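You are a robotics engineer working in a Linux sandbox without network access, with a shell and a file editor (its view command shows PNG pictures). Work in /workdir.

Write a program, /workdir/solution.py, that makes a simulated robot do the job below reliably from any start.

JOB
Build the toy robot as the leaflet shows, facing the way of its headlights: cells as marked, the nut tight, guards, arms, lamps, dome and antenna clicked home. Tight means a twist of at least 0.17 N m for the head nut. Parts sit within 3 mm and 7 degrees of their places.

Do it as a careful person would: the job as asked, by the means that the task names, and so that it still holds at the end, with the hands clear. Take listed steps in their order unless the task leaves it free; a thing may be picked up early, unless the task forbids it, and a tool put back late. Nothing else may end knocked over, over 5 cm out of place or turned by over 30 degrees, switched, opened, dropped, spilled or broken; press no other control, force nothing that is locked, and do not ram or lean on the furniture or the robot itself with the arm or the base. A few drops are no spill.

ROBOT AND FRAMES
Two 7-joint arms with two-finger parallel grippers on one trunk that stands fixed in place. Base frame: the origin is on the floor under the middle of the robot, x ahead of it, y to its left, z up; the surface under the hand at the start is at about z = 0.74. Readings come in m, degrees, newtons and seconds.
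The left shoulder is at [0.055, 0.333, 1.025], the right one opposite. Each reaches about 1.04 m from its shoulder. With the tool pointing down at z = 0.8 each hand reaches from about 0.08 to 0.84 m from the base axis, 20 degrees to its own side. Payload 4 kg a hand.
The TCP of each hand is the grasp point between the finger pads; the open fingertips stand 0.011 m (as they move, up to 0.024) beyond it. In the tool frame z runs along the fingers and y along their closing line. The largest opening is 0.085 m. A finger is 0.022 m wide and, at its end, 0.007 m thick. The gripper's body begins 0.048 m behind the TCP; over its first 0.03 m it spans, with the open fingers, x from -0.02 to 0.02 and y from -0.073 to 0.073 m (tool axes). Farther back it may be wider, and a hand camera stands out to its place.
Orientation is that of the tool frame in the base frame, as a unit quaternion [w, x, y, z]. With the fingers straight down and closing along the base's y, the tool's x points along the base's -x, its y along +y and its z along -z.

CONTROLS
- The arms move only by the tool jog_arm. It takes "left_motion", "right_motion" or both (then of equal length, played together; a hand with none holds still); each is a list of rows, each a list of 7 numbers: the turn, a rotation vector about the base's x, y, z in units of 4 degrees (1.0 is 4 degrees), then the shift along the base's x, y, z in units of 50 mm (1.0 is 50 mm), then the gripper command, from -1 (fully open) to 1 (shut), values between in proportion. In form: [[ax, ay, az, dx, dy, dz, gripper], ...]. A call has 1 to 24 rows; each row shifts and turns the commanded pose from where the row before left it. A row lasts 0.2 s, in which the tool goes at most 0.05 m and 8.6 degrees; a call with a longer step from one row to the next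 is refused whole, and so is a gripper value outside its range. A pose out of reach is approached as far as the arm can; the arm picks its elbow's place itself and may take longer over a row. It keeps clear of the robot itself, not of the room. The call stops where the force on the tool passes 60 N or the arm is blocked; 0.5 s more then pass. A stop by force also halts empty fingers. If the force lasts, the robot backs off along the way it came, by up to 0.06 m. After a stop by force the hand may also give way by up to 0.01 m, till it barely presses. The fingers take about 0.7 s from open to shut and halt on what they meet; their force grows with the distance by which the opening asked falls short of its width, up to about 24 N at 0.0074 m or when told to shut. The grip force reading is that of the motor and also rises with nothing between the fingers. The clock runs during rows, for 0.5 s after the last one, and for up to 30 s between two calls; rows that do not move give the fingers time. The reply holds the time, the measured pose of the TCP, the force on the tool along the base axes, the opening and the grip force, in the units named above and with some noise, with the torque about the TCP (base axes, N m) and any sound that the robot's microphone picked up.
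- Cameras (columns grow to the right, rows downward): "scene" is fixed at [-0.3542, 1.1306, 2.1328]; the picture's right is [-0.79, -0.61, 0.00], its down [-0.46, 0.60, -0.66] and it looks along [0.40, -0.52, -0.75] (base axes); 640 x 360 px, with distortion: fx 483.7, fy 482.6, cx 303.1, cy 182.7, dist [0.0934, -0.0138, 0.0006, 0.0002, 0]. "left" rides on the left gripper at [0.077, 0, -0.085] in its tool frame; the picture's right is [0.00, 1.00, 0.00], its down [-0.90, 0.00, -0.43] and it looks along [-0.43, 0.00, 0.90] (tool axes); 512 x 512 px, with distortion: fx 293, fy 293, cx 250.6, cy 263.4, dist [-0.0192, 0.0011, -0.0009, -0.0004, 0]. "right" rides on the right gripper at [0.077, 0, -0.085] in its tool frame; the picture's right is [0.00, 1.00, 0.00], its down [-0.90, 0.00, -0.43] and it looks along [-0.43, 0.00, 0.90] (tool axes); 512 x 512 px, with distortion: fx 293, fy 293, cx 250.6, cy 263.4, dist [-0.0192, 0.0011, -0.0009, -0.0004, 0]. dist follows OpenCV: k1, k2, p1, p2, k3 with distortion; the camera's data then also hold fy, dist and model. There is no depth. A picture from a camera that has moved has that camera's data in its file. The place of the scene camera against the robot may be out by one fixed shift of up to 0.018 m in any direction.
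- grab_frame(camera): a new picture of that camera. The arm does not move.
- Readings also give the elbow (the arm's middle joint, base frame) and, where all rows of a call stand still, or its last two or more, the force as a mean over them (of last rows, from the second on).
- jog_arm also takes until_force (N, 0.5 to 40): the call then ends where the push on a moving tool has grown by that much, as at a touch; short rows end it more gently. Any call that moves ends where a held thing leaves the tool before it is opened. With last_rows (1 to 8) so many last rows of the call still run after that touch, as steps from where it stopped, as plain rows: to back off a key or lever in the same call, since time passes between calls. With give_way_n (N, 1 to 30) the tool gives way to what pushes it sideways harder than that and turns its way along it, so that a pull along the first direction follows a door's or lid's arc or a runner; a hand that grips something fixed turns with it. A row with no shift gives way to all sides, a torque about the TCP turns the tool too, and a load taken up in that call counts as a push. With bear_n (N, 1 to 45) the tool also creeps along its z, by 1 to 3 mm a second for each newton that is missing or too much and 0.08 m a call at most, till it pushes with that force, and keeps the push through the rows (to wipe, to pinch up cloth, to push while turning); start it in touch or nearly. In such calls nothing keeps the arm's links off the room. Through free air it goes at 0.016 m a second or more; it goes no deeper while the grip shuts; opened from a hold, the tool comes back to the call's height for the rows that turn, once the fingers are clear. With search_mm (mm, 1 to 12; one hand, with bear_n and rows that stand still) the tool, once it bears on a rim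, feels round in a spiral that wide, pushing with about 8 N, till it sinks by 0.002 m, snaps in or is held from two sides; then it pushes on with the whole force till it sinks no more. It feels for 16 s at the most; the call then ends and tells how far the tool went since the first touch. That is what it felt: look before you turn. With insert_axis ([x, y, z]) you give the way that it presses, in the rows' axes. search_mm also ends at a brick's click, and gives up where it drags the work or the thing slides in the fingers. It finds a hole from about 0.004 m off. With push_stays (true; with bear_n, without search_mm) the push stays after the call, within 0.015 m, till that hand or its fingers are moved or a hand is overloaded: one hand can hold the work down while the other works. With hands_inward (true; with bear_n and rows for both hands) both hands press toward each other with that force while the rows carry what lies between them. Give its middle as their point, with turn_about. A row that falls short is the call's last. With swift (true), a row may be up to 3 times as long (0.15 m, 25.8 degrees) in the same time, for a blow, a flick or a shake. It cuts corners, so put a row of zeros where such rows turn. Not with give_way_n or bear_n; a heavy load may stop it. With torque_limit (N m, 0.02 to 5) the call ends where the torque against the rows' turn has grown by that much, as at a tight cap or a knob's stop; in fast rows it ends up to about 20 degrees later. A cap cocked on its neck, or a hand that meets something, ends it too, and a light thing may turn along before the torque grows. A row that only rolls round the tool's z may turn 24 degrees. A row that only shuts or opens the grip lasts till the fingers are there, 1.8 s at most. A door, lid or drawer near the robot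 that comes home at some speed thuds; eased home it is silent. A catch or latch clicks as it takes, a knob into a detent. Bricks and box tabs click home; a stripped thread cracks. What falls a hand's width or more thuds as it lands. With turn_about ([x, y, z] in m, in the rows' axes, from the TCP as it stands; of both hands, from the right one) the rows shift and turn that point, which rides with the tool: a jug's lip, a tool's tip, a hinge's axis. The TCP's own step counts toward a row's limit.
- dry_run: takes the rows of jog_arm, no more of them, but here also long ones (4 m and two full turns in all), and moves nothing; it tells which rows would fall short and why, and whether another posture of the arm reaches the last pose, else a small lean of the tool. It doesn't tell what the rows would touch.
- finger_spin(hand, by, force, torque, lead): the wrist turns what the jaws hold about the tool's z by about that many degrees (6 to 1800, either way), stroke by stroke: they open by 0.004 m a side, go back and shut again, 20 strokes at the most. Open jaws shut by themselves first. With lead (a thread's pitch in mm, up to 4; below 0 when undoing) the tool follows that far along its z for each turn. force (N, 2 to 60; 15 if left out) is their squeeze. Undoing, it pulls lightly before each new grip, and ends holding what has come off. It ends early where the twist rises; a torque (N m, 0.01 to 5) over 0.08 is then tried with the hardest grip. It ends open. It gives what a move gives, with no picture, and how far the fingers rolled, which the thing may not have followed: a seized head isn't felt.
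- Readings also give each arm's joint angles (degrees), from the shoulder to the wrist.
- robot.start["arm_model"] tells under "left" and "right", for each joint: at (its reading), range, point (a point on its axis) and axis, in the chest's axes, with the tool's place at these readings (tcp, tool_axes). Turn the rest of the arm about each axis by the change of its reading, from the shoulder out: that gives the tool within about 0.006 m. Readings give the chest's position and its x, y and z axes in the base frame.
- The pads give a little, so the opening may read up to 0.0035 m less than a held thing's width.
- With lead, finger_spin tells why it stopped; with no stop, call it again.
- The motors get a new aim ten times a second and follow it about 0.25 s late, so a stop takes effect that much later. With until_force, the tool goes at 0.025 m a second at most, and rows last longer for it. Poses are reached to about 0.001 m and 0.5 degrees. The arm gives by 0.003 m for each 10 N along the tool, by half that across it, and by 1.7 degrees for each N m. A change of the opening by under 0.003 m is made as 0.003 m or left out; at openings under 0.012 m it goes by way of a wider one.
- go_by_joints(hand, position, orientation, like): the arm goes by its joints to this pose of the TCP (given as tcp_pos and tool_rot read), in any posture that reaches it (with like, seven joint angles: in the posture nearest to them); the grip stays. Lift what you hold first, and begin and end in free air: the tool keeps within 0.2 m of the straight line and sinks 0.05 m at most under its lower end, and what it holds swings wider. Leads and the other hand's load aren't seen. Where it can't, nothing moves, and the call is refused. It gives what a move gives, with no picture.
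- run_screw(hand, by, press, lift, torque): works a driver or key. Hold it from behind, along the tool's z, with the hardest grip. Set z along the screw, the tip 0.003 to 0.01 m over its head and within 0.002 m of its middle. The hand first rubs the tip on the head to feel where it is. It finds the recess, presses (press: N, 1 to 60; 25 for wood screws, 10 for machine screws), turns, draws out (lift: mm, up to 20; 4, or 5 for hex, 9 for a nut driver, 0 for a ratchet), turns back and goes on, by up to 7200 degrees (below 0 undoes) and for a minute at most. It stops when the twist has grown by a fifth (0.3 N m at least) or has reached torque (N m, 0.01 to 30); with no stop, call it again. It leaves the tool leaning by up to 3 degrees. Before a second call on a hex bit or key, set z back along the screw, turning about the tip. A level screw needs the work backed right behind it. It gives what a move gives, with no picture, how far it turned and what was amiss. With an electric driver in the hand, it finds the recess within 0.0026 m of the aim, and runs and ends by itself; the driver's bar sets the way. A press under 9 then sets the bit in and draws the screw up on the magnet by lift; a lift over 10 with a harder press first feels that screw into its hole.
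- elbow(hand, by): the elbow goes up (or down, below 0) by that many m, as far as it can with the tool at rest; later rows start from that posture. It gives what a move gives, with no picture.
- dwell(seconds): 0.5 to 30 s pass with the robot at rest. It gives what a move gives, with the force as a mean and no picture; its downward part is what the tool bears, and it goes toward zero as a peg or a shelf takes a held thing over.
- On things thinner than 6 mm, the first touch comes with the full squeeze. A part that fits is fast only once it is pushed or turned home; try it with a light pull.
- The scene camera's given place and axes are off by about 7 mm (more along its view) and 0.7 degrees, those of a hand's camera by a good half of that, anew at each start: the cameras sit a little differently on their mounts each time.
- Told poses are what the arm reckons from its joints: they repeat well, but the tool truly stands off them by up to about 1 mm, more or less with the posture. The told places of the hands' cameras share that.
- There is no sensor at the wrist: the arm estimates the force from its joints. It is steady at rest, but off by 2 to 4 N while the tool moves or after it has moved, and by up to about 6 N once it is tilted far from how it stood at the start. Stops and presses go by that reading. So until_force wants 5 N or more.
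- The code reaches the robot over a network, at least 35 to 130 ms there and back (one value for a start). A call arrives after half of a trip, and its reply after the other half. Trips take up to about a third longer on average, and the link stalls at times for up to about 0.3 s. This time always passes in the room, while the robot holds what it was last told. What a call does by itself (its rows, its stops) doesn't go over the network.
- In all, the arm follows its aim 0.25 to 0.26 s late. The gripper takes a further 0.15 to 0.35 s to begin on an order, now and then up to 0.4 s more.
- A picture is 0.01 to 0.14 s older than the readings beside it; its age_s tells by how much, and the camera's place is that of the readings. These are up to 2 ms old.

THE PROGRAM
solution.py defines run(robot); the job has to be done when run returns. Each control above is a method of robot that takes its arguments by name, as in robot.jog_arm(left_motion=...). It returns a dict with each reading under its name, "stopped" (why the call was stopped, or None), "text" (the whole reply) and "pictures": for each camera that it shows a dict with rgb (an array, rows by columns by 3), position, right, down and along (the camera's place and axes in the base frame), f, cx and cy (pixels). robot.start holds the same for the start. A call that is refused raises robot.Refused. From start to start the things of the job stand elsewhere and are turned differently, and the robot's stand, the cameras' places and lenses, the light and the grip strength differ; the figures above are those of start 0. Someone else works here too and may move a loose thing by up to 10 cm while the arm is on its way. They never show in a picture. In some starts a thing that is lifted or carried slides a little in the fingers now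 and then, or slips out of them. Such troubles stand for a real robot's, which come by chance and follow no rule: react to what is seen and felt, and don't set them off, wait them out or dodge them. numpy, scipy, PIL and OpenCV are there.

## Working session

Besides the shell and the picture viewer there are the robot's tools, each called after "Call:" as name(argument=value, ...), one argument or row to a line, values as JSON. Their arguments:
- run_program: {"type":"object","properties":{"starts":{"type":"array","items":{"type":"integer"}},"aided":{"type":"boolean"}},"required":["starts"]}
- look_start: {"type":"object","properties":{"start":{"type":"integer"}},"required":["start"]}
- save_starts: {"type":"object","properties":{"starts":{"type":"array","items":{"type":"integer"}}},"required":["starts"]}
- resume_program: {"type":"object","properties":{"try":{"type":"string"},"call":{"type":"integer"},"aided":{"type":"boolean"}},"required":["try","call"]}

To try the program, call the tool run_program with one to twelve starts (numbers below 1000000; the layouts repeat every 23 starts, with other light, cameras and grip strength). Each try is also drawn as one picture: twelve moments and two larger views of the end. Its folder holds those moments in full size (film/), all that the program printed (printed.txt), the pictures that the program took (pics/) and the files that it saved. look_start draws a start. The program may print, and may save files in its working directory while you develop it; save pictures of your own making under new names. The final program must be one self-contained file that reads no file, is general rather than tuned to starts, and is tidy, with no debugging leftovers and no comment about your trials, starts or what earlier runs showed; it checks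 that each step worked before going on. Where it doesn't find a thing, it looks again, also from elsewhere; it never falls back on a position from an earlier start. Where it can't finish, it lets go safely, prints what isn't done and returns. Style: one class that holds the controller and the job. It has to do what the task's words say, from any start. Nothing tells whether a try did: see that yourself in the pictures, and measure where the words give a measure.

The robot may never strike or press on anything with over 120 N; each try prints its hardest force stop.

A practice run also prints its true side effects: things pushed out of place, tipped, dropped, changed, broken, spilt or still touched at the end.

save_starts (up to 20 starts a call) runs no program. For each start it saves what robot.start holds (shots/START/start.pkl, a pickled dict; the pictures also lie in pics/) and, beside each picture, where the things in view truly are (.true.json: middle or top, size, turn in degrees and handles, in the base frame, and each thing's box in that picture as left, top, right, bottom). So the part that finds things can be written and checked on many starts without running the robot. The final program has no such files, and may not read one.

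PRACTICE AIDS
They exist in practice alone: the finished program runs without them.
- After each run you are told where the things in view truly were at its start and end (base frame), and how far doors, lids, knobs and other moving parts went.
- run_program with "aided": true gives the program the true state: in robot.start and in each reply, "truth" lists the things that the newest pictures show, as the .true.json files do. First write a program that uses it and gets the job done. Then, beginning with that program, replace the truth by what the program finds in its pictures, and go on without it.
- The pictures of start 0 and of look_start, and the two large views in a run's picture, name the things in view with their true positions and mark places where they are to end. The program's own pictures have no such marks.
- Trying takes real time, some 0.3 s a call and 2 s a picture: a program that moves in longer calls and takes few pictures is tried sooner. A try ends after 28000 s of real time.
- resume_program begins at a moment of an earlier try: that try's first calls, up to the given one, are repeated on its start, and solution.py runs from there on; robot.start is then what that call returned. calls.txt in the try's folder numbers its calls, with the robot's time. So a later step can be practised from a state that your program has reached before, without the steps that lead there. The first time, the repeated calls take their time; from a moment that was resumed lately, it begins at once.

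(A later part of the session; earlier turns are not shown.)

```bash
cd /workdir; cat src/i_room.py
```

```text
# ---------------------------------------------------------------- room for the arms

HOVER = 0.018
RELIEF_STEP, RELIEF_LOW, RELIEF_SIZE = 1.5 * MM, np.array([-0.05, -0.8]), (760, 1150)
MARGINS = ((1.5, 0.8), (4.5, 1.8), (9.0, 2.5), (18.0, 6.0))
FINGER_FINES, BODY_FINES = (np.inf, 0.7, 0.2, 0.0), (np.inf, np.inf, 0.8, 0.3)
PARKS = {"left": pose((0.40, 0.57, 1.09), downward(-150)), "right": pose((0.44, -0.30, 1.09), downward(180))}
VIAS = np.array([pose((x, y, z), downward(180)) for x in (0.3, 0.42, 0.56) for y in np.arange(-0.25, 0.56, 0.16) for z in (0.96, 1.1)])


def relief_cells(points):
    cells = ((points[..., :2] - RELIEF_LOW.astype(np.float32)) / RELIEF_STEP + 0.5).astype(np.int32)
    return np.ravel_multi_index((cells[..., 0], cells[..., 1]), RELIEF_SIZE, mode="clip")


def room_round(mat, bodies, joints, floor, barred):
    """The height of all that stands about, once for each margin (sideways, upwards) of the hand and once for the
    arm's links; the places of the two arms; the floor under which a hand doesn't travel; and the spots to which
    a hand has found no way."""
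    heights = np.full(RELIEF_SIZE, TABLE_TOP, np.float32)
    pixels = lambda corners: np.int32((moved(mat, np.c_[corners, np.zeros(4)])[:, 1::-1] - RELIEF_LOW[::-1]) / RELIEF_STEP + 0.5)
    wall = oblong(1.5, 0.5) - (0, 0.5 - BENCH[0, 1])
    cv2.fillConvexPoly(heights, pixels(oblong(*MAT_HALF) * MM), MAT_TOP)
    cv2.fillConvexPoly(heights, pixels(wall), 2.0)
    points = np.concatenate([moved(T, shape.cloud) for shape, T in bodies])
    np.maximum.at(heights.reshape(-1), relief_cells(points), points[:, 2].astype(np.float32))
    disc = lambda radius: cv2.getStructuringElement(cv2.MORPH_ELLIPSE, (2 * round(radius * MM / RELIEF_STEP) + 1,) * 2)
    links = cv2.fillConvexPoly(cv2.dilate(heights, np.ones_like(disc(55))) + 0.055, pixels(wall + (0, 0.11)), 2.0)
    return Record(layers=[cv2.dilate(heights, disc(sideways)) + upwards * MM for sideways, upwards in MARGINS], links=links,
                  floor=floor, barred=barred, arms={hand: skeleton(hand, joints[hand])[0] for hand in HANDS})


def strain(room, hand, joints):
    """How awkward postures are; infinite where the arm may not go."""
    points = skeleton(hand, np.nan_to_num(joints))
    spare = np.minimum(joints - JOINT_LOW, JOINT_HIGH - joints) - (0, 0, 0, 3, 0, 0, 0)
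    allowed = (spare.min(1) > 2) & (points[:, 2, 1] < 0.62) & (points[:, 2, 2] > 1.12) & (points[:, 5, 0] > 0.17)
    allowed &= np.all(points[:, :5, 2] > room.links.take(relief_cells(points[:, :5])), axis=1)
    allowed &= cdist(points.reshape(-1, 3), room.arms[OTHER[hand]]).reshape(len(points), -1).min(1) > 0.16
    cramped = np.sum(np.maximum(1 - spare / (30, 30, 30, 20, 30, 18, 40), 0) ** 2, axis=1)
    return np.where(allowed, cramped + 3 * np.maximum(1 - np.abs(joints[:, 5]) / 30, 0) ** 2, np.inf)


def reach_cost(room, hand, tools):
    return strain(room, hand, postures(hand, tools))


def hand_boxes(narrow, wide):
    """Boxes (x, y, z ranges in mm, the side of +y) that hold the fingers, and the rest, between two openings."""
    near, far, tip = narrow / MM / 2, wide / MM / 2, finger_tip(narrow) / MM
    fingers = [((-11, 11), (near, far + 6.7), (tip - 37.5, tip)), ((-9, 9), (far + 6, far + 13), (tip - 38, tip - 6))]
    body = [((-19, 19), (near, far + 18), (tip - 60, tip - 38)), ((-14, 14), (far + 18, far + 31), (-60, tip - 44)),
            ((-20, 20), (0, 40), (-98, -48)), ((-14, 14), (40, max(62, far + 31)), (-95, -57)),
            ((-37, 37), (0, 30), (-180, -95)), ((-55, -37), (0, 15), (-120, -79)), ((37, 97), (0, 15), (-115, -80)),
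            ((0, 80), (0, 47), (-158, -135)), ((-44, 44), (0, 44), (-350, -180))]
    return np.array(fingers), np.array(body)


def box_points(boxes, spacings):
    """Points all over the boxes and their mirror images."""
    points = []
    for box, spacing in zip(boxes, spacings):
        grid = np.stack(np.meshgrid(*[np.linspace(*ends, int(np.ptp(ends) / spacing) + 2) for ends in box]), -1).reshape(-1, 3)
        points.append(grid[np.any((grid[..., None] == box) & (box != 0), axis=(1, 2))])
    points = np.concatenate(points)
    return np.float32(np.r_[points, points * (1, -1, 1)] * MM)


@functools.cache
def hand_probes(narrow, wide):
    """Point sets of the hand with their fines; the first sets are few, to refuse most poses quickly."""
    fingers, body = hand_boxes(narrow, wide)
    fingers, body = box_points(fingers, (6, 8)), box_points(body, (13, 14, 14, 14, 16, 14, 14, 18, 32))
    return [(fingers[::7], FINGER_FINES[:1]), (body[::11], BODY_FINES[:2]), (fingers, FINGER_FINES), (body, BODY_FINES)]


def hand_points(*widths):
    """Points of the hand for the openings that span the given ones."""
    return np.concatenate([points for points, _ in hand_probes(round(min(widths), 3), round(max(widths), 3))[2:]])


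def crowding(room, probes, tools):
    """The fines for tool poses that come near to something; infinite where they touch it."""
    cost = np.zeros(len(tools))
    for points, fines in probes:
        alive = np.flatnonzero(np.isfinite(cost))
        for chunk in np.array_split(alive, 1 + len(alive) * len(points) // 200000):
            world = moved(np.float32(tools[chunk]), points)
            cells = relief_cells(world)
            for heights, fine in zip(room.layers, fines):
                cost[chunk] += np.where(np.any(world[..., 2] < heights.take(cells), axis=1), fine, 0)
    return cost


def unobstructed(room, points, tools):
    """Whether points that ride with the tool keep a wide margin at each of its poses, and stay over the floor."""
    world = moved(np.float32(tools), np.float32(points))
    return np.all(world[..., 2] > np.maximum(room.layers[-1].take(relief_cells(world)), room.floor) + 6 * MM, axis=1)


def exits(room, hand, tool, points, widest):
    """Poses in the open that lie in a straight line from a tool pose, with their costs; the cheapest first."""
    directions = [UP, -tool[:3, 2]] + [slope(yaw, descent) for yaw in range(0, 360, 45) for descent in (-55, -15)]
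    lengths = np.arange(25) * 0.01
    options = []
    for k, direction in enumerate(directions):
        line = np.array([shift(length * direction) @ tool for length in lengths])
        cost = np.cumsum(crowding(room, [(points, (4, 0.4, 0.05))], line) + 0.03) + 0.2 * (k > 0)
        reach = reach_cost(room, hand, line)
        cost += np.where(lengths > 0, reach, min(reach[0], 2)) + np.cumsum(np.isinf(reach)) * 0.3
        free = np.flatnonzero(unobstructed(room, widest, line) & np.isfinite(cost) & (lengths >= 0.04 * (k > 0)))
        options += [(cost[i], line[i]) for i in free[:1 if k else None:5]]
    return sorted(options, key=lambda option: option[0])[:8]


def route(room, hand, joints, start, goal, loads):
    """Legs of tool poses: out into the open, across, and in to the goal; None if there is no way. The loads are
    the points that ride with the tool on these three stretches."""
    outs, backs = exits(room, hand, start, *loads[:2]), exits(room, hand, goal, loads[2], loads[1])
    if not outs or not backs or np.isinf(reach_cost(room, hand, goal)[0]):
        return None
    vias = postures(hand, VIAS)
    vias[:, 6] = (joints[6] + postures(hand, goal)[0, 6]) / 2
    vias = vias[np.isfinite(strain(room, hand, vias))]
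    nodes = np.nan_to_num(np.r_[[follow(hand, joints, between(start, tool, 0.03))[-1] for _, tool in outs],
                                postures(hand, [tool for _, tool in backs]), vias[unobstructed(room, loads[1], forward(hand, vias)[0])]])
    places = forward(hand, nodes)[0][:, :3, 3]
    weights = cdist(places, places) + cdist(nodes, nodes, "chebyshev") / 300 + 0.2
    tolls = np.add.outer([cost for cost, _ in outs], [cost for cost, _ in backs])

    @functools.cache
    def leg(first, last):
        tools = sweep(hand, nodes[first], nodes[last])
        if unobstructed(room, loads[1][::2], tools).all():
            track = follow(hand, nodes[first], tools)
            if np.isfinite(strain(room, hand, track)[min(4, len(track) - 1):]).all() and np.abs(track[-1] - nodes[last]).max() < 100:
                return list(tools)
        weights[first, last] = np.inf
        return None

    for _ in range(400):
        lengths, before = dijkstra(weights, indices=range(len(outs)), return_predecessors=True)
        totals = lengths[:, len(outs):len(outs) + len(backs)] + tolls
        if np.isinf(totals.min()):
            break
        out, back = np.unravel_index(np.argmin(totals), totals.shape)
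        chain = [len(outs) + back]
        while chain[0] != out:
            chain.insert(0, before[out, chain[0]])
        legs = [leg(first, last) for first, last in zip(chain, chain[1:])]
        if all(legs):
            return [between(start, outs[out][1], 0.014), *legs, between(backs[back][1], goal, 0.012)]
    return None


def viewpoints(room, hand, point, distance, directions):
    """Tool poses that show a point from a distance, and what they cost; best when seen along one of the directions."""
    tools = downward(*np.reshape(np.meshgrid(np.arange(0, 360, 15), (0, 12, 24, 36)), (2, -1)))
    sights = (tools @ turn(1, 8) @ MOUNT)[:, :3, 2]
    tools[:, :3, 3] = point - distance * sights - tools[:, :3, :3] @ MOUNT[:3, 3]
    astray = angle(sights[:, None], np.reshape(directions, (-1, 3))).min(1)
    return tools, np.where(unobstructed(room, hand_points(0.085), tools), reach_cost(room, hand, tools) + (astray / 20) ** 2, np.inf)


# ---------------------------------------------------------------- ways to hold a part

def pinch(axis, width, spans, cost=0.0, middle=0.0):
    """Pads that close along an axis on a patch, given by its ranges (mm) along the two other axes."""
    ranges = [*spans[:axis], (middle, middle), *spans[axis:]]
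    patch = np.stack(np.meshgrid(*[np.linspace(*ends, int(np.ptp(ends) / 2) + 1) for ends in ranges]), -1).reshape(-1, 3)
    frame = shift(patch.mean(0) * MM) @ (turn(2, 90), np.eye(4), turn(0, 90))[axis]
    return Record(frame=frame, width=width * MM, patch=moved(inverse(frame), patch * MM), cost=cost)


def rolled(grip, degrees, width, cost):
    """A pinch turned about the part's x axis."""
    return Record(frame=grip.frame @ turn(0, degrees), width=width * MM, patch=grip.patch, cost=cost)


ROUGH = 1.5  # the cost of a pinch that is only good for moving a part on the mat
BELLOWS, FLANKS = pinch(1, 16.9, ((13, 52), (10.6, 10.6))), pinch(1, 23, ((-26, 26), (0, 13)))
LAMP = [pinch(1, 14.4, ((0, 0), (0, 12))), pinch(2, 19.3, ((-4, 4), (-4, 4)), ROUGH, 9.65)]
PINCHES = {
    "guard": [FLANKS, pinch(2, 13, ((-24, 24), (-11, 11)), ROUGH, 6.5)] + [rolled(FLANKS, a, 25.9, ROUGH) for a in (-20, 20)],
    "cell": [pinch(2, 50, ((-9, 9), (-9, 9))), pinch(1, 25.6, ((0, 0), (-23, 23)), ROUGH)],
    "cover": [pinch(0, 66, ((-38, 38), (0, 21))), pinch(2, 34, ((-14, 14), (-14, 14)), ROUGH, 17)],
    "waist ring": [pinch(1, 45.5, ((0, 0), (0, 18))), pinch(2, 17.8, ((-16, 16), (-16, 16)), ROUGH, 8.9)],
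    "torso": [pinch(0, 46, ((-34, 34), (51, 68))), pinch(2, 68, ((-22, 22), (-36, 36)), ROUGH, 34)],
    "backpack": [pinch(1, 36, ((-6, 6), (0, 50))), pinch(0, 29, ((-14, 14), (0, 50)), ROUGH, 4.5)],
    "panel": [pinch(0, 4, ((-26, 26), (30, 54))), pinch(1, 52, ((-2, 2), (4, 28)), ROUGH)],
    "neck ring": [pinch(1, 33.4, ((0, 0), (0, 12))), pinch(2, 12, ((-12, 12), (-12, 12)), ROUGH, 6)],
    "head": [pinch(0, 46, ((-22, 22), (0, 38))), pinch(2, 43.8, ((-12, 12), (-12, 12)), ROUGH, 21.9)],
    "nut": [pinch(1, 24.6, ((0, 0), (4, 17))), pinch(2, 17.3, ((-6, 6), (-6, 6)), ROUGH, 8.65)],
    "arm": [BELLOWS, pinch(1, 17.8, ((54, 73), (1, 10)), 0.8)] + [rolled(BELLOWS, a, 16.9, 1.2) for a in (-90, -68, -45, -22, 22, 45, 68)],
    "claw": [pinch(1, 18, ((-9, 6), (0, 12))), pinch(1, 32, ((22, 22), (0, 12)), ROUGH), pinch(2, 12, ((-9, 30), (-9, 9)), ROUGH, 6)],
    "antenna": [pinch(1, 13.5, ((0, 0), (12, 28))), pinch(1, 10, ((0, 0), (85, 89)), 0.8)],
    "dome": [pinch(1, 41.6, ((0, 0), (0, 21)))],
    "green lamp": LAMP, "red lamp": LAMP}


def openings(width):
    """A roomy and a tight opening of the fingers round a part."""
    return min(width + 11 * MM, 0.085), max(width + 5.5 * MM, 13 * MM)


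@functools.cache
def holds(name, index):
    """Tool poses in a part's frame for one of its pinches, and their costs."""
    grip, shape = PINCHES[name][index], SHAPES[name]
    tip = finger_tip(grip.width)
    fingers, body = hand_boxes(grip.width + 0.6 * MM, grip.width + 2 * MM)
    boxes = np.r_[fingers + [(-1.5, 1.5), (0, 0), (0, 1.5)], body[:7] + [(-4, 4), (-3, 4), (-4, 4)]] * MM
    cloud = shape.cloud[::1 + len(shape.cloud) // 1200]
    tools, costs = [], []
    pitches, flips = range(0, 360, 9), (0, 180)
    if KINDS[name].spins == ROUND:
        pitches, flips = ((0, 7.5), flips) if abs(grip.frame[2, 1]) > 0.5 else (pitches, (0,))
    for pitch, flip in itertools.product(pitches, flips):
        spun = turn(1, pitch) @ turn(2, flip)
        patch = moved(spun.T, grip.patch)[:, ::2]
        step = max(2 * MM, np.ptp(patch[:, 0]) / 14)
        across = step * np.arange(np.ceil((patch[:, 0].min() - 6 * MM) / step), (patch[:, 0].max() + 6 * MM) / step)
        deep = np.arange(patch[:, 1].min() + 3.2 * MM, min(patch[:, 1].max() + 5 * MM, patch[:, 1].min() + 45 * MM), 1.5 * MM)
        tips = np.stack(np.meshgrid(across, deep), -1).reshape(-1, 2)
        inside = np.abs(patch - tips[:, None] + (0, 18.75 * MM))
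        cover = np.clip(np.min((11 * MM, 18.75 * MM) - inside, axis=2) / (3.5 * MM), 0, 1)
        size = cover.sum(1) * (2 if np.ptp(grip.patch, axis=0)[::2].min() < 5 * MM else 0.3)
        tips, cover, size = tips[size > 3], cover[size > 3], size[size > 3]
        centre = cover @ patch / cover.sum(1, keepdims=True)
        lever = np.linalg.norm(centre - moved(inverse(grip.frame @ spun), shape.middle)[::2], axis=1)
        cost = grip.cost + 8 / size + lever / (40 * MM) + (np.abs(centre[:, 0] - tips[:, 0]) / (9 * MM)) ** 2
        if name == "arm":
            cost += 2 * (inverse(grip.frame @ spun)[0, 3] < tips[:, 0])  # the fingers would hide its socket
        local = moved(inverse(grip.frame @ spun), cloud)
        places = np.c_[tips[:, 0], np.zeros(len(tips)), tips[:, 1] - tip]
        for box in boxes:
            points = local[(np.abs(local[:, 1]) > box[1, 0]) & (np.abs(local[:, 1]) < box[1, 1])]
            x, z = (points[:, k] - places[:, k:k + 1] for k in (0, 2))
            cost[np.any((x > box[0, 0]) & (x < box[0, 1]) & (z > box[2, 0]) & (z < box[2, 1]), axis=1)] = np.inf
        tools += [grip.frame @ spun @ shift(place) for place in places[cost < 4.5]]
        costs += list(cost[cost < 4.5])
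    return np.reshape(tools, (-1, 4, 4)), np.array(costs)


def alike(kind, T):
    """The poses in which a part looks as it does at T; a round one has one with a level y axis."""
    spins = kind.spins
    start = np.degrees(np.arctan2(T[2, 1], T[2, 0])) if spins == ROUND and abs(T[2, 2]) < 0.998 else 0
    return T @ turn(2, start + np.arange(spins) * 360 / spins)


def nearest_alike(kind, T, reference):
    """Of the poses in which a part looks as it does at T, the one nearest to a reference."""
    roll, pitch = heading(inverse(T) @ reference), 360 / kind.spins
    return T @ turn(2, roll if kind.spins == ROUND else pitch * round(roll / pitch))


def backed_off(tool, distance):
    """The tool moved along the direction nearest to up in which open fingers slide off what they held."""
    along = UP - 0.15 * tool[:3, 2] * (abs(tool[2, 1]) > 0.7)
    return shift(distance * unit(along - tool[:3, 1] * (along @ tool[:3, 1]))) @ tool


def lean_cost(up_in_tool):
    lean = np.degrees(np.arccos(np.clip(-up_in_tool, -1, 1)))
    return np.where(lean < 93, 0.35 * np.minimum(lean / 30, (lean / 30) ** 2), np.inf)


def station_costs(room, tools, width, opening, rise):
    """For each hand, the cost of standing at each tool pose and of coming down to it from a height."""
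    flat = tools.reshape(-1, 4, 4)
    cost = lean_cost(flat[:, 2, 2])
    alive = np.flatnonzero(np.isfinite(cost))
    cost[alive] += crowding(room, hand_probes(width, opening), flat[alive])
    alive = np.flatnonzero(np.isfinite(cost))
    costs = np.full((len(HANDS), len(flat)), np.inf)
    for k, hand in enumerate(HANDS if len(alive) else ()):
        costs[k, alive] = cost[alive] + sum(reach_cost(room, hand, shift(up * UP) @ flat[alive]) for up in (0, rise))
    for hand, spot in room.barred:
        costs[HANDS.index(hand)] += 2 * (np.linalg.norm(flat[:, :2, 3] - spot, axis=1) < 0.08)
    return costs.reshape((len(HANDS),) + tools.shape[:-2])


def best_move(part, room, T, goals, fines, rise, exact=False, hands=HANDS):
    """The cheapest way to take a part at T and leave it at one of the goals, which have fines. Holds like those
    that have failed on it cost more. An exact move needs a sure pinch, and one along its axis for the nut."""
    def costs_at(tools, width, rise):
        costs = station_costs(room, tools, width, openings(width)[1], rise)
        costs[[hand not in hands for hand in HANDS]] = np.inf
        for hand, failed in part.shunned:
            costs[HANDS.index(hand)] += np.exp(-np.sum((tools[..., :3, :3] - failed[:3, :3]) ** 2, axis=(2, 3)) / 0.3)
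        return costs

    kind, starts, best = part.kind, alike(part.kind, T), Record(cost=np.inf)
    for index, grip in enumerate(PINCHES[kind.name]):
        if exact and grip.cost == ROUGH:
            break
        tools, costs = holds(kind.name, index)
        bound = costs + sum(lean_cost((tools[:, :3, 2] @ places[:, 2, :3].T).min(1)) for places in (starts, goals))
        if exact and kind.name == "nut":
            bound[(tools[:, 2, 2] > -0.999) | (np.abs(tools[:, 0, 3]) > 0.1 * MM)] = np.inf
        for batch in np.array_split(np.argsort(bound), 1 + len(bound) * len(goals) // 1500):
            batch = batch[bound[batch] < min(best.cost - 0.25, 99)]
            put = costs_at(goals @ tools[batch, None], grip.width, rise) + fines - fines.min()
            batch, put = batch[np.isfinite(put).any((0, 2))], put[:, np.isfinite(put).any((0, 2))]
            get = costs_at(starts @ tools[batch, None], grip.width, 0.06)
            total = costs[batch] + get.min(2) + put.min(2)
            if total.min(initial=np.inf) < best.cost:
                k, g = np.unravel_index(np.argmin(total), total.shape)
                best = Record(cost=total[k, g], hand=HANDS[k], width=grip.width, hold=tools[batch[g]],
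                              start=starts[np.argmin(get[k, g])], goal=np.argmin(put[k, g]))
    best.cost += fines.min()
    if np.isfinite(best.cost):
        best.goal, (roomy, tight) = goals[best.goal], openings(best.width)
        crowds = [crowding(room, hand_probes(best.width, w), (best.start @ best.hold)[None])[0] for w in (roomy, tight)]
        best.opening = roomy if crowds[0] <= crowds[1] + 0.3 else tight
    return best


def meetings(taker):
    """The poses in which the panel is held out to a hand, which can't get at its faces while it lies flat."""
    return shift(0.5, 0.03, 1.02) @ turn(1, -25) @ turn(2, 90 * SIDE[taker]) @ turn(1, 45) @ turn(2, np.array([0, 180]))


def free_spot(room):
    """A roomy place on the mat that both hands reach well."""
    on_mat = cv2.distanceTransform(np.uint8(np.abs(room.layers[0] - MAT_TOP) < 3 * MM), cv2.DIST_L2, 3)[::4, ::4] * RELIEF_STEP
    space = cv2.distanceTransform(np.uint8(room.layers[0] < MAT_TOP + 3 * MM), cv2.DIST_L2, 3)[::4, ::4] * RELIEF_STEP
    xy = RELIEF_LOW + RELIEF_STEP * np.moveaxis(np.indices(RELIEF_SIZE)[:, ::4, ::4], 0, -1)
    merit = 3 * np.minimum(on_mat, 0.05) + np.minimum(space, 0.11) - 0.15 * np.linalg.norm(xy - (0.42, 0.05), axis=-1)
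    return np.r_[xy[np.unravel_index(np.argmax(merit), merit.shape)], MAT_TOP]


def rights_itself(shape, rest, axis, degrees):
    """Whether a part that is tipped from a rest about one of its axes falls back into it."""
    R = (rest @ turn(axis, np.array([degrees, degrees + 6 * np.sign(degrees)])))[:, 2, :3]
    return np.diff(np.max(R @ (shape.middle - shape.corners).T, axis=1))[0] > 0


def landings(kind, sides, spot, price):
    """Sets of poses in which a part may be let go to rest on one of the sides at a spot, and their fines, which
    include the price of that rest; level ones come first, then tipped ones."""
    for side in sides:
        if kind.name in HOMES and np.ptp(kind.shape.corners @ side[2, :3]) > 0.02:
            continue
        count = 1 if kind.spins == ROUND and abs(side[2, 2]) > 0.5 else 6
        rests = [standing(kind.shape, turn(2, 360 * k / count) @ side, spot) for k in range(count)]
        rests = [(rest, fine) for rest, fine in zip(rests, map(price, rests)) if np.isfinite(fine)]
        for degrees in (0, 18, 30) if rests else ():
            tips = [turn(axis, a) for axis in (0, 1) for a in (-degrees, degrees) if rights_itself(kind.shape, side, axis, a)]
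            options = [(shift(drop * UP) @ standing(kind.shape, variant @ tip, spot), fine + drop / (6 * MM))
                       for rest, fine in rests for variant in (alike(kind, rest)[::2] if kind.spins == ROUND else [rest])
                       for tip in (tips if degrees else [np.eye(4)]) for drop in (0, 3 * MM, 7 * MM)]
            if options:
                yield tuple(map(np.array, zip(*options)))


def side_of(T):
    """The side on which a part at T lies."""
    return min(SIDES, key=lambda side: angle(side[2, :3], T[2, :3]))


def best_stopover(part, room, spot, upright, direct, onward):
    """The cheapest way to set a part down on its upright side at a spot, from where the onward cost is less than the
    direct one; if it can't be stood so, it is brought a step nearer to that."""
    kind, side = part.kind, side_of(part.T)
    choices = [landings(kind, [upright], spot, lambda rest: cost if (cost := onward(rest)) < direct - 1.5 else np.inf)]
    if side is not upright and np.isinf(direct):
        sides = SIDES[1:2] if kind.spins == ROUND else SIDES[1:5] if side is SIDES[5] else [side] + SIDES[1:5]
        choices.append(landings(kind, sides, spot, lambda rest: min(onward(rest), 8)))
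    for goals, fines in itertools.chain(*choices):
        move = best_move(part, room, part.T, goals, fines, 0.06)
        if np.isfinite(move.cost):
            return move
    return Record(cost=np.inf)


def best_press(room, top):
    """The hand and the tool pose in which the shut fingers press best on the origin of a level frame, with their
    tip or with one of its long edges."""
    leans, slides = np.reshape(np.meshgrid((0, -15, 15, -28, 28, -36, 36, -45, 45), (0, -4, 4, -8, 8, -11, 11)), (2, -1))
    contacts = [turn(0, lean) @ shift(slide * MM, -6 * MM * np.sign(lean), -finger_tip(0)) for lean, slide in zip(leans, slides)]
    tools = top @ downward(np.arange(0, 360, 15))[:, None] @ contacts
    costs = station_costs(room, shift(5 * MM * UP) @ tools, 0.0, 0.0, 0.04) + np.abs(leans) / 40 + (slides / 10) ** 2
    k, *best = np.unravel_index(np.argmin(costs), costs.shape)
    return Record(cost=costs.min(), hand=HANDS[k], tool=tools[tuple(best)])


# ---------------------------------------------------------------- the leaflet's steps

def fitting(label, name, parent, place, depth, proud=2.5, click=0, slide=0, drop=0, gate=(0, 0), tip=0):
    """A part's seat on its parent, how deep it goes in and how proud of the seat it may stop (mm); at what height to
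    press for its click, or if it sticks as it slides; how far it may fall into the seat; from where it must come."""
    return Record(label=label, kind=KINDS[name], parent=parent, seat=shift(np.multiply(place, MM)) @ turn(1, tip),
                  depth=depth * MM, proud=proud * MM, click=click > 0, top=(click + slide) * MM,
                  drops=np.unique(np.linspace(0, drop, 4)) * MM, gate=np.r_[gate, 0] * MM, swings=name == "arm")


STEPS = [
    fitting("left guard", "guard", "base", (0, 57, 40), 8, 4, click=13),
    fitting("right guard", "guard", "base", (0, -57, 40), 8, 4, click=13),
    fitting("right cell", "cell", "base", (0, -23, 41), 12, drop=6, tip=90),
    fitting("left cell", "cell", "base", (0, 23, 41), 12, drop=6, tip=-90),
    fitting("cover", "cover", "base", (0, 0, 40), 178),
    fitting("waist ring", "waist ring", "base", (0, 0, 74), 144),
    fitting("torso", "torso", "base", (0, 0, 92), 126, drop=9),
    fitting("backpack", "backpack", "torso", (-42.5, 0, 12.5), 38, slide=50, gate=(-5, 0)),
    fitting("panel", "panel", "torso", (25.5, 0, 12), 38, slide=54.3, drop=20, gate=(5, 0)),
    fitting("neck ring", "neck ring", "base", (0, 0, 160), 58),
    fitting("head", "head", "base", (0, 0, 172), 46),
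    fitting("nut", "nut", "head", (0, 0, 38), 8, 9),
    fitting("left arm", "arm", "torso", (0, 52, 44), 14, 8, click=22, gate=(0, 10)),
    fitting("right arm", "arm", "torso", (0, -52, 44), 14, 8, click=22, gate=(0, -10)),
    fitting("left claw", "claw", "left arm", (64.7, 0, 10), 13),
    fitting("right claw", "claw", "right arm", (64.7, 0, 10), 13),
    fitting("green lamp", "green lamp", "head", (0, 37, 23.2), 8, 4.5, click=19.3),
    fitting("red lamp", "red lamp", "head", (0, -37, 23.2), 8, 4.5, click=19.3),
    fitting("dome", "dome", "head", (0, 0, 38), 18, 5, click=34),
    fitting("antenna", "antenna", "backpack", (0, 0, 37), 11.5, 5, click=93)]


def seats(step, parent):
    """The poses in which a part may be let go at its step, and their fines."""
    return (np.concatenate([shift(drop * UP) @ alike(step.kind, parent @ step.seat) for drop in step.drops]),
            np.repeat(step.drops, step.kind.spins) / (12 * MM))
```

```bash
cd /workdir; cat dev/d1.py dev/build.py dev/lg.py
```

```text
from c1 import *
def homes(mat):
    return {'panel':mat@shift(*np.r_[PANEL_SLOT,0]*MM)@turn(2,180),'antenna':mat@shift(*np.r_[ANTENNA_BLOCK,0]*MM)}
def detect(s,run='008',verbose=True):
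    V=load(s,run); t=time.time()
    for v in V: v.tones=colour_index(v,v.image).astype(np.int32)
    calibrate(V,[],(28,20,12,6,3))
    mat=find_mat(V); t1=time.time()-t
    lf=find_leaflet(V,mat.T); t2=time.time()-t
    B=[(LEAFLET,lf.T),(STANDS,mat.T)]; out=[]
    for name,k in [(n,k) for n,k in KINDS.items() for _ in range(k.count)]:
        t3=time.time()
        F=[search(k,V,B,mat.T,k.common)]
        if name=='base':
            m=Record(shape=SHAPES[name],T=F[0].T,prior=certainty([.02,.02,.0001],[.02,.02,5]))
            M=calibrate(V,[m],(8,6,4,3,2,1.5)); F[0].T=m.T
            mat=fit(MAT, mat.T, certainty((0.01, 0.01, 1e-4), (0.02, 0.02, 2)), V, [(m.shape,m.T)], (3, 2)); B[1]=(STANDS,mat.T)
        for f in F: f.name=name; f.time=time.time()-t3; B.append((SHAPES[name],f.T)); out.append(f); f.views=None
    print(s,'mat %.2f leaflet %.2f t %.1f'%(mat.match,lf.match,time.time()-t),' '.join('%s:%.2f/%.1f'%(f.name[:4],f.merit,f.lead) for f in out if f.merit<.95 or f.lead<1))
    old=pickle.load(open(f'det{s}.pkl','rb'))[2]
    for f in out:
        k=KINDS[f.name]; o=min([o for o in old if o.name==f.name],key=lambda o:apart(o.T,f.T)[0]); d=np.linalg.norm(moved(o.T,k.shape.centre)-moved(f.T,k.shape.centre)); a=min(difference(k,o.T,f.T),difference(k,o.T@k.reversal,f.T))
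        if d>.002 or a>8: print('   differs',f.name,'%.0f mm %.0f deg up %.0f was %.0f lead %.1f'%(d*1000,a,angle(f.T[:3,2],UP),angle(o.T[:3,2],UP),f.lead))
    return V,mat,lf,out,B
def sheet(V,out,B,size=150):
    ims=[]
    for f in out:
        sh=SHAPES[f.name]; c=moved(f.T,sh.middle)
        def q(v):
            uv,d=project(v,c); return d+(9 if uv.min()<20 or uv.max()>490 or uncovered(v,[])[int(uv[1]),int(uv[0])]<1 else 0)
        v=min(V,key=q)
        ims.append(label(draw(v,[(sh,f.T)],size=size,others=[b for b in B if b[1] is not f.T],half=sh.radius*1.2+.004),'%s %.2f %.2f'%(f.name[:5],f.merit,f.match)))
    return ims
if __name__=='__main__':
    for s in map(int,sys.argv[1:]): detect(s)
import glob,sys
def source(upto='z'):
    return ''.join(open(f).read() for f in sorted(glob.glob('/workdir/src/*.py')) if f.split('/')[-1][0]<=upto)
if __name__=='__main__':
    s=source()
    if len(sys.argv)>1: s+='\n\n'+open(sys.argv[1]).read()
    open('/workdir/solution.py','w').write(s)
import sys,re,glob
def nums(s): return [float(x) for x in re.findall(r'-?\d+\.\d',s)]
run=sys.argv[1]; only=[a for a in sys.argv[2:] if a!='-v']; full='-v' in sys.argv
for d in sorted(glob.glob(f'/workdir/runs/{run}*/log.txt')):
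    print('#####',d.split('/')[-2]); t=open(d).read(); last=None; prevbad=False
    for blk in re.split(r'(?m)^(?===)',t):
        L=blk.split('\n'); head=L[0]
        if only and not any(o in head for o in only): continue
        out=[]; bad=False
        for l in L[1:]:
            m=re.search(r'\[([^\]]*\|[^\]]*)\] m=(\S+)',l); big=False
            if m:
                v=nums(m.group(1)); big=max(map(abs,v[:3]))>1.8 or max(map(abs,v[3:]))>2.5 or float(m.group(2))<0.4
            if re.search(r'FAIL|!!|RECOVER|Error|thud|crack|leant|RETAKE|REFUSED|60 N|blocked|REVIEW \[.[a-z]',l): bad=True
            if not full and re.match(r'\s+v\d+ (held|toy|inspect)',l) and not big and 'False' not in l: continue
            if l.startswith('  taken') or not l: continue
            l=re.sub(r' +',' ',l).replace("jog_arm ",'').replace("'",'').replace('SETBACK RuntimeError','').replace('until_force','uf').replace('peck [0. 0. 0.]','')
            l=re.sub(r'\[ ','[',l); l=re.sub(r'\) \[(.*), (\S+, \S+)\]$',r') \2',l)
            if big and 'CHECK' in l: bad=True
            out.append(l[:190])
        if blk.count('lowered')>2: bad=True
        if (bad or only or head.startswith('survey')) and out!=last: print(head); print('\n'.join(out))
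        last=out
```

```bash
cd /workdir/dev; (timeout 400 ./py d1.py 2 6 9 14 > /tmp/d1a.txt 2>&1 &) ; timeout 400 ./py d1.py 3 7 12 16 > /tmp/d1b.txt 2>&1; sleep 5; cat /tmp/d1a.txt /tmp/d1b.txt; python -c "import pyflakes" ; grep -h "slipped" -B4 ../runs/01[01]*/log.txt | cut -c1-200 | head -70
```

```text
2 mat 0.80 leaflet 0.81 t 23.5 pane:0.90/1.0
   differs green lamp 3 mm 90 deg up 90 was 0 lead 1.1
6 mat 0.91 leaflet 0.82 t 23.6 pane:0.95/0.2 back:1.07/0.2
   differs head 3 mm 5 deg up 11 was 11 lead 6.2
   differs panel 459 mm 127 deg up 88 was 1 lead 0.2
   differs backpack 1 mm 179 deg up 90 was 91 lead 0.2
9 mat 0.83 leaflet 0.71 t 21.0 head:1.07/0.5 pane:0.96/0.4
   differs head 7 mm 2 deg up 0 was 2 lead 0.5
   differs panel 422 mm 110 deg up 92 was 1 lead 0.4
   differs cell 2 mm 1 deg up 101 was 101 lead 12.3
   differs red lamp 2 mm 90 deg up 90 was 2 lead 2.3
14 mat 0.78 leaflet 0.85 t 22.5 
   differs base 0 mm 180 deg up 0 was 0 lead 2.2
   differs arm 2 mm 93 deg up 8 was 93 lead 3.7
   differs cell 2 mm 1 deg up 73 was 73 lead 11.6
   differs nut 3 mm 178 deg up 91 was 89 lead 1.8
3 mat 0.86 leaflet 0.81 t 23.7 pane:0.99/0.1 gree:1.02/0.6
   differs panel 417 mm 123 deg up 84 was 1 lead 0.1
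   differs arm 2 mm 0 deg up 90 was 90 lead 3.1
   differs claw 3 mm 1 deg up 1 was 1 lead 15.0
   differs green lamp 3 mm 88 deg up 89 was 1 lead 0.6
7 mat 0.83 leaflet 0.81 t 27.4 pane:0.74/-8.6 back:1.11/0.1
   differs panel 407 mm 160 deg up 91 was 1 lead -8.6
   differs arm 3 mm 1 deg up 3 was 4 lead 4.9
   differs backpack 0 mm 180 deg up 90 was 90 lead 0.1
   differs red lamp 4 mm 179 deg up 89 was 90 lead 1.3
12 mat 0.85 leaflet 0.55 t 23.0 pane:0.91/0.8 back:1.14/0.8
   differs panel 431 mm 83 deg up 83 was 1 lead 0.8
   differs green lamp 3 mm 166 deg up 90 was 76 lead 1.6
16 mat 0.76 leaflet 0.57 t 24.4 pane:1.02/0.5 nut:0.99/0.1
   differs panel 462 mm 124 deg up 88 was 0 lead 0.5
   differs arm 5 mm 85 deg up 1 was 85 lead 4.9
   differs nut 4 mm 178 deg up 91 was 88 lead 0.1
== left guard  #38 t=63 cpu=23
  take guard right cost 2.0 lean 9/9 open 34 at [0.35 0.   0.75] up 1->0 tip [19.  0.  5.]
    v9 inspect [-0.1 -0.2 0.6 | 0.3 0.2 -0.0] m=0.90 lead 9.00 merit 1.10
      #49 t=93 jog_arm {} row 7 (right hand): the held thing left the tool; the commanded pose is now the measured one F=[-1.3 -1.3 -1.9] z=802.5 w=0.0 | 
  !! SETBACK RuntimeError('the guard slipped out of the fingers') ['fetch', 'take', 'take', 'glide', 'jog', 'play', '<genexpr>', 'call']
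--
  take claw right cost 2.7 lean 16/0 open 29 at [0.28 0.1  0.74] up 16->0 tip [-3. -0.  6.]
    v113 inspect [-0.6 0.4 0.5 | -0.6 -1.0 -0.6] m=0.72 lead 9.00 merit 0.74
  taken w=18.2/18.0
      #837 t=1439 jog_arm {} row 10 (right hand): the held thing left the tool; the commanded pose is now the measured one F=[-1.1  1.   0.2] z=927.7 w=0.0 | heard: thud
  !! SETBACK RuntimeError('the claw slipped out of the fingers') ['place', 'reach', 'travel', 'travel', 'jog', 'play', '<genexpr>', 'call']
--
  take antenna right cost 2.2 lean 27/28 open 24 at [ 0.36 -0.25  0.75] up 0->1 tip [ 2.  0. 20.]
    v183 inspect [-0.1 1.0 0.0 | 0.2 0.0 0.0] m=0.82 
  taken w=13.5/13.5
      #1383 t=2243 jog_arm {} row 16 (right hand): the held thing left the tool; the commanded pose is now the measured one F=[ 1.5 -0.2 -0.4] z=878.6 w=0.0 | heard: thud
  !! SETBACK RuntimeError('the antenna slipped out of the fingers') ['place', 'reach', 'travel', 'travel', 'jog', 'play', '<genexpr>', 'call']
--
  take cell right cost 3.2 lean 15/45 open 61 at [0.28 0.42 0.76] up 90->90 tip [ 8. -3.  0.]
    v21 inspect [-0.1 -0.8 -0.1 | -0.1 -0.2 -0.2] m=0.91 lead 6.82 merit 0.99
  taken w=49.9/50.0
      #152 t=243 jog_arm {} row 6 (right hand): the held thing left the tool; the commanded pose is now the measured one F=[-0.2 -0.3 -0.1] z=854.4 w=38.4 | 
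  !! SETBACK RuntimeError('the cell slipped out of the fingers') ['place', 'reach', 'travel', 'travel', 'jog', 'play', '<genexpr>', 'call', 'call']
--
== waist ring  #229 t=372 cpu=38
  take waist ring left cost 2.3 lean 45/45 open 56 at [0.3  0.1  0.75] up 1->0 tip [ 6.  0. 11.]
    v32 inspect [0.1 -0.0 0.4 | -0.2 -0.7 -0.0] m=0.95 lead 9.00 merit 1.09
      #242 t=395 jog_arm {} row 7 (left hand): the held thing left the tool; the commanded pose is now the measured one F=[ 1.   3.3 -1.6] z=799.8 w=34.6 | 
  !! SETBACK RuntimeError('the waist ring slipped out of the fingers') ['fetch', 'take', 'take', 'glide', 'jog', 'play', '<genexpr>', 'call', 'call']
--
  take torso left cost 1.7 lean 9/9 open 57 at [0.45 0.21 0.75] up 0->0 tip [-0. 24. 53.]
    v39 inspect [-0.7 0.7 -0.1 | 0.1 0.3 0.2] m=0.86 lead 3.50 merit 0.94
  taken w=46.1/46.0
      #306 t=508 jog_arm {} row 6 (left hand): the held thing left the tool; the commanded pose is now the measured one F=[ 0.1  1.  -2. ] z=896.4 w=35.2 | 
  !! SETBACK RuntimeError('the torso slipped out of the fingers') ['place', 'reach', 'travel', 'travel', 'jog', 'play', '<genexpr>', 'call', 'call']
--
== antenna  #1497 t=2289 cpu=149
  take antenna left cost 2.5 lean 27/28 open 24 at [ 0.31 -0.37  0.75] up 0->1 tip [-0.  0. 21.]
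    v182 inspect [0.5 -0.3 0.2 | -0.0 -0.2 0.0] m=0.88 
  taken w=13.4/13.5
  !! SETBACK RuntimeError('the antenna slipped out of the fingers') ['place', 'reach', 'travel', 'travel', 'jog', 'play', '<genexpr>', 'call']Traceback (most recent call last):
  File "<string>", line 1, in <module>
    import pyflakes
ModuleNotFoundError: No module named 'pyflakes'
```

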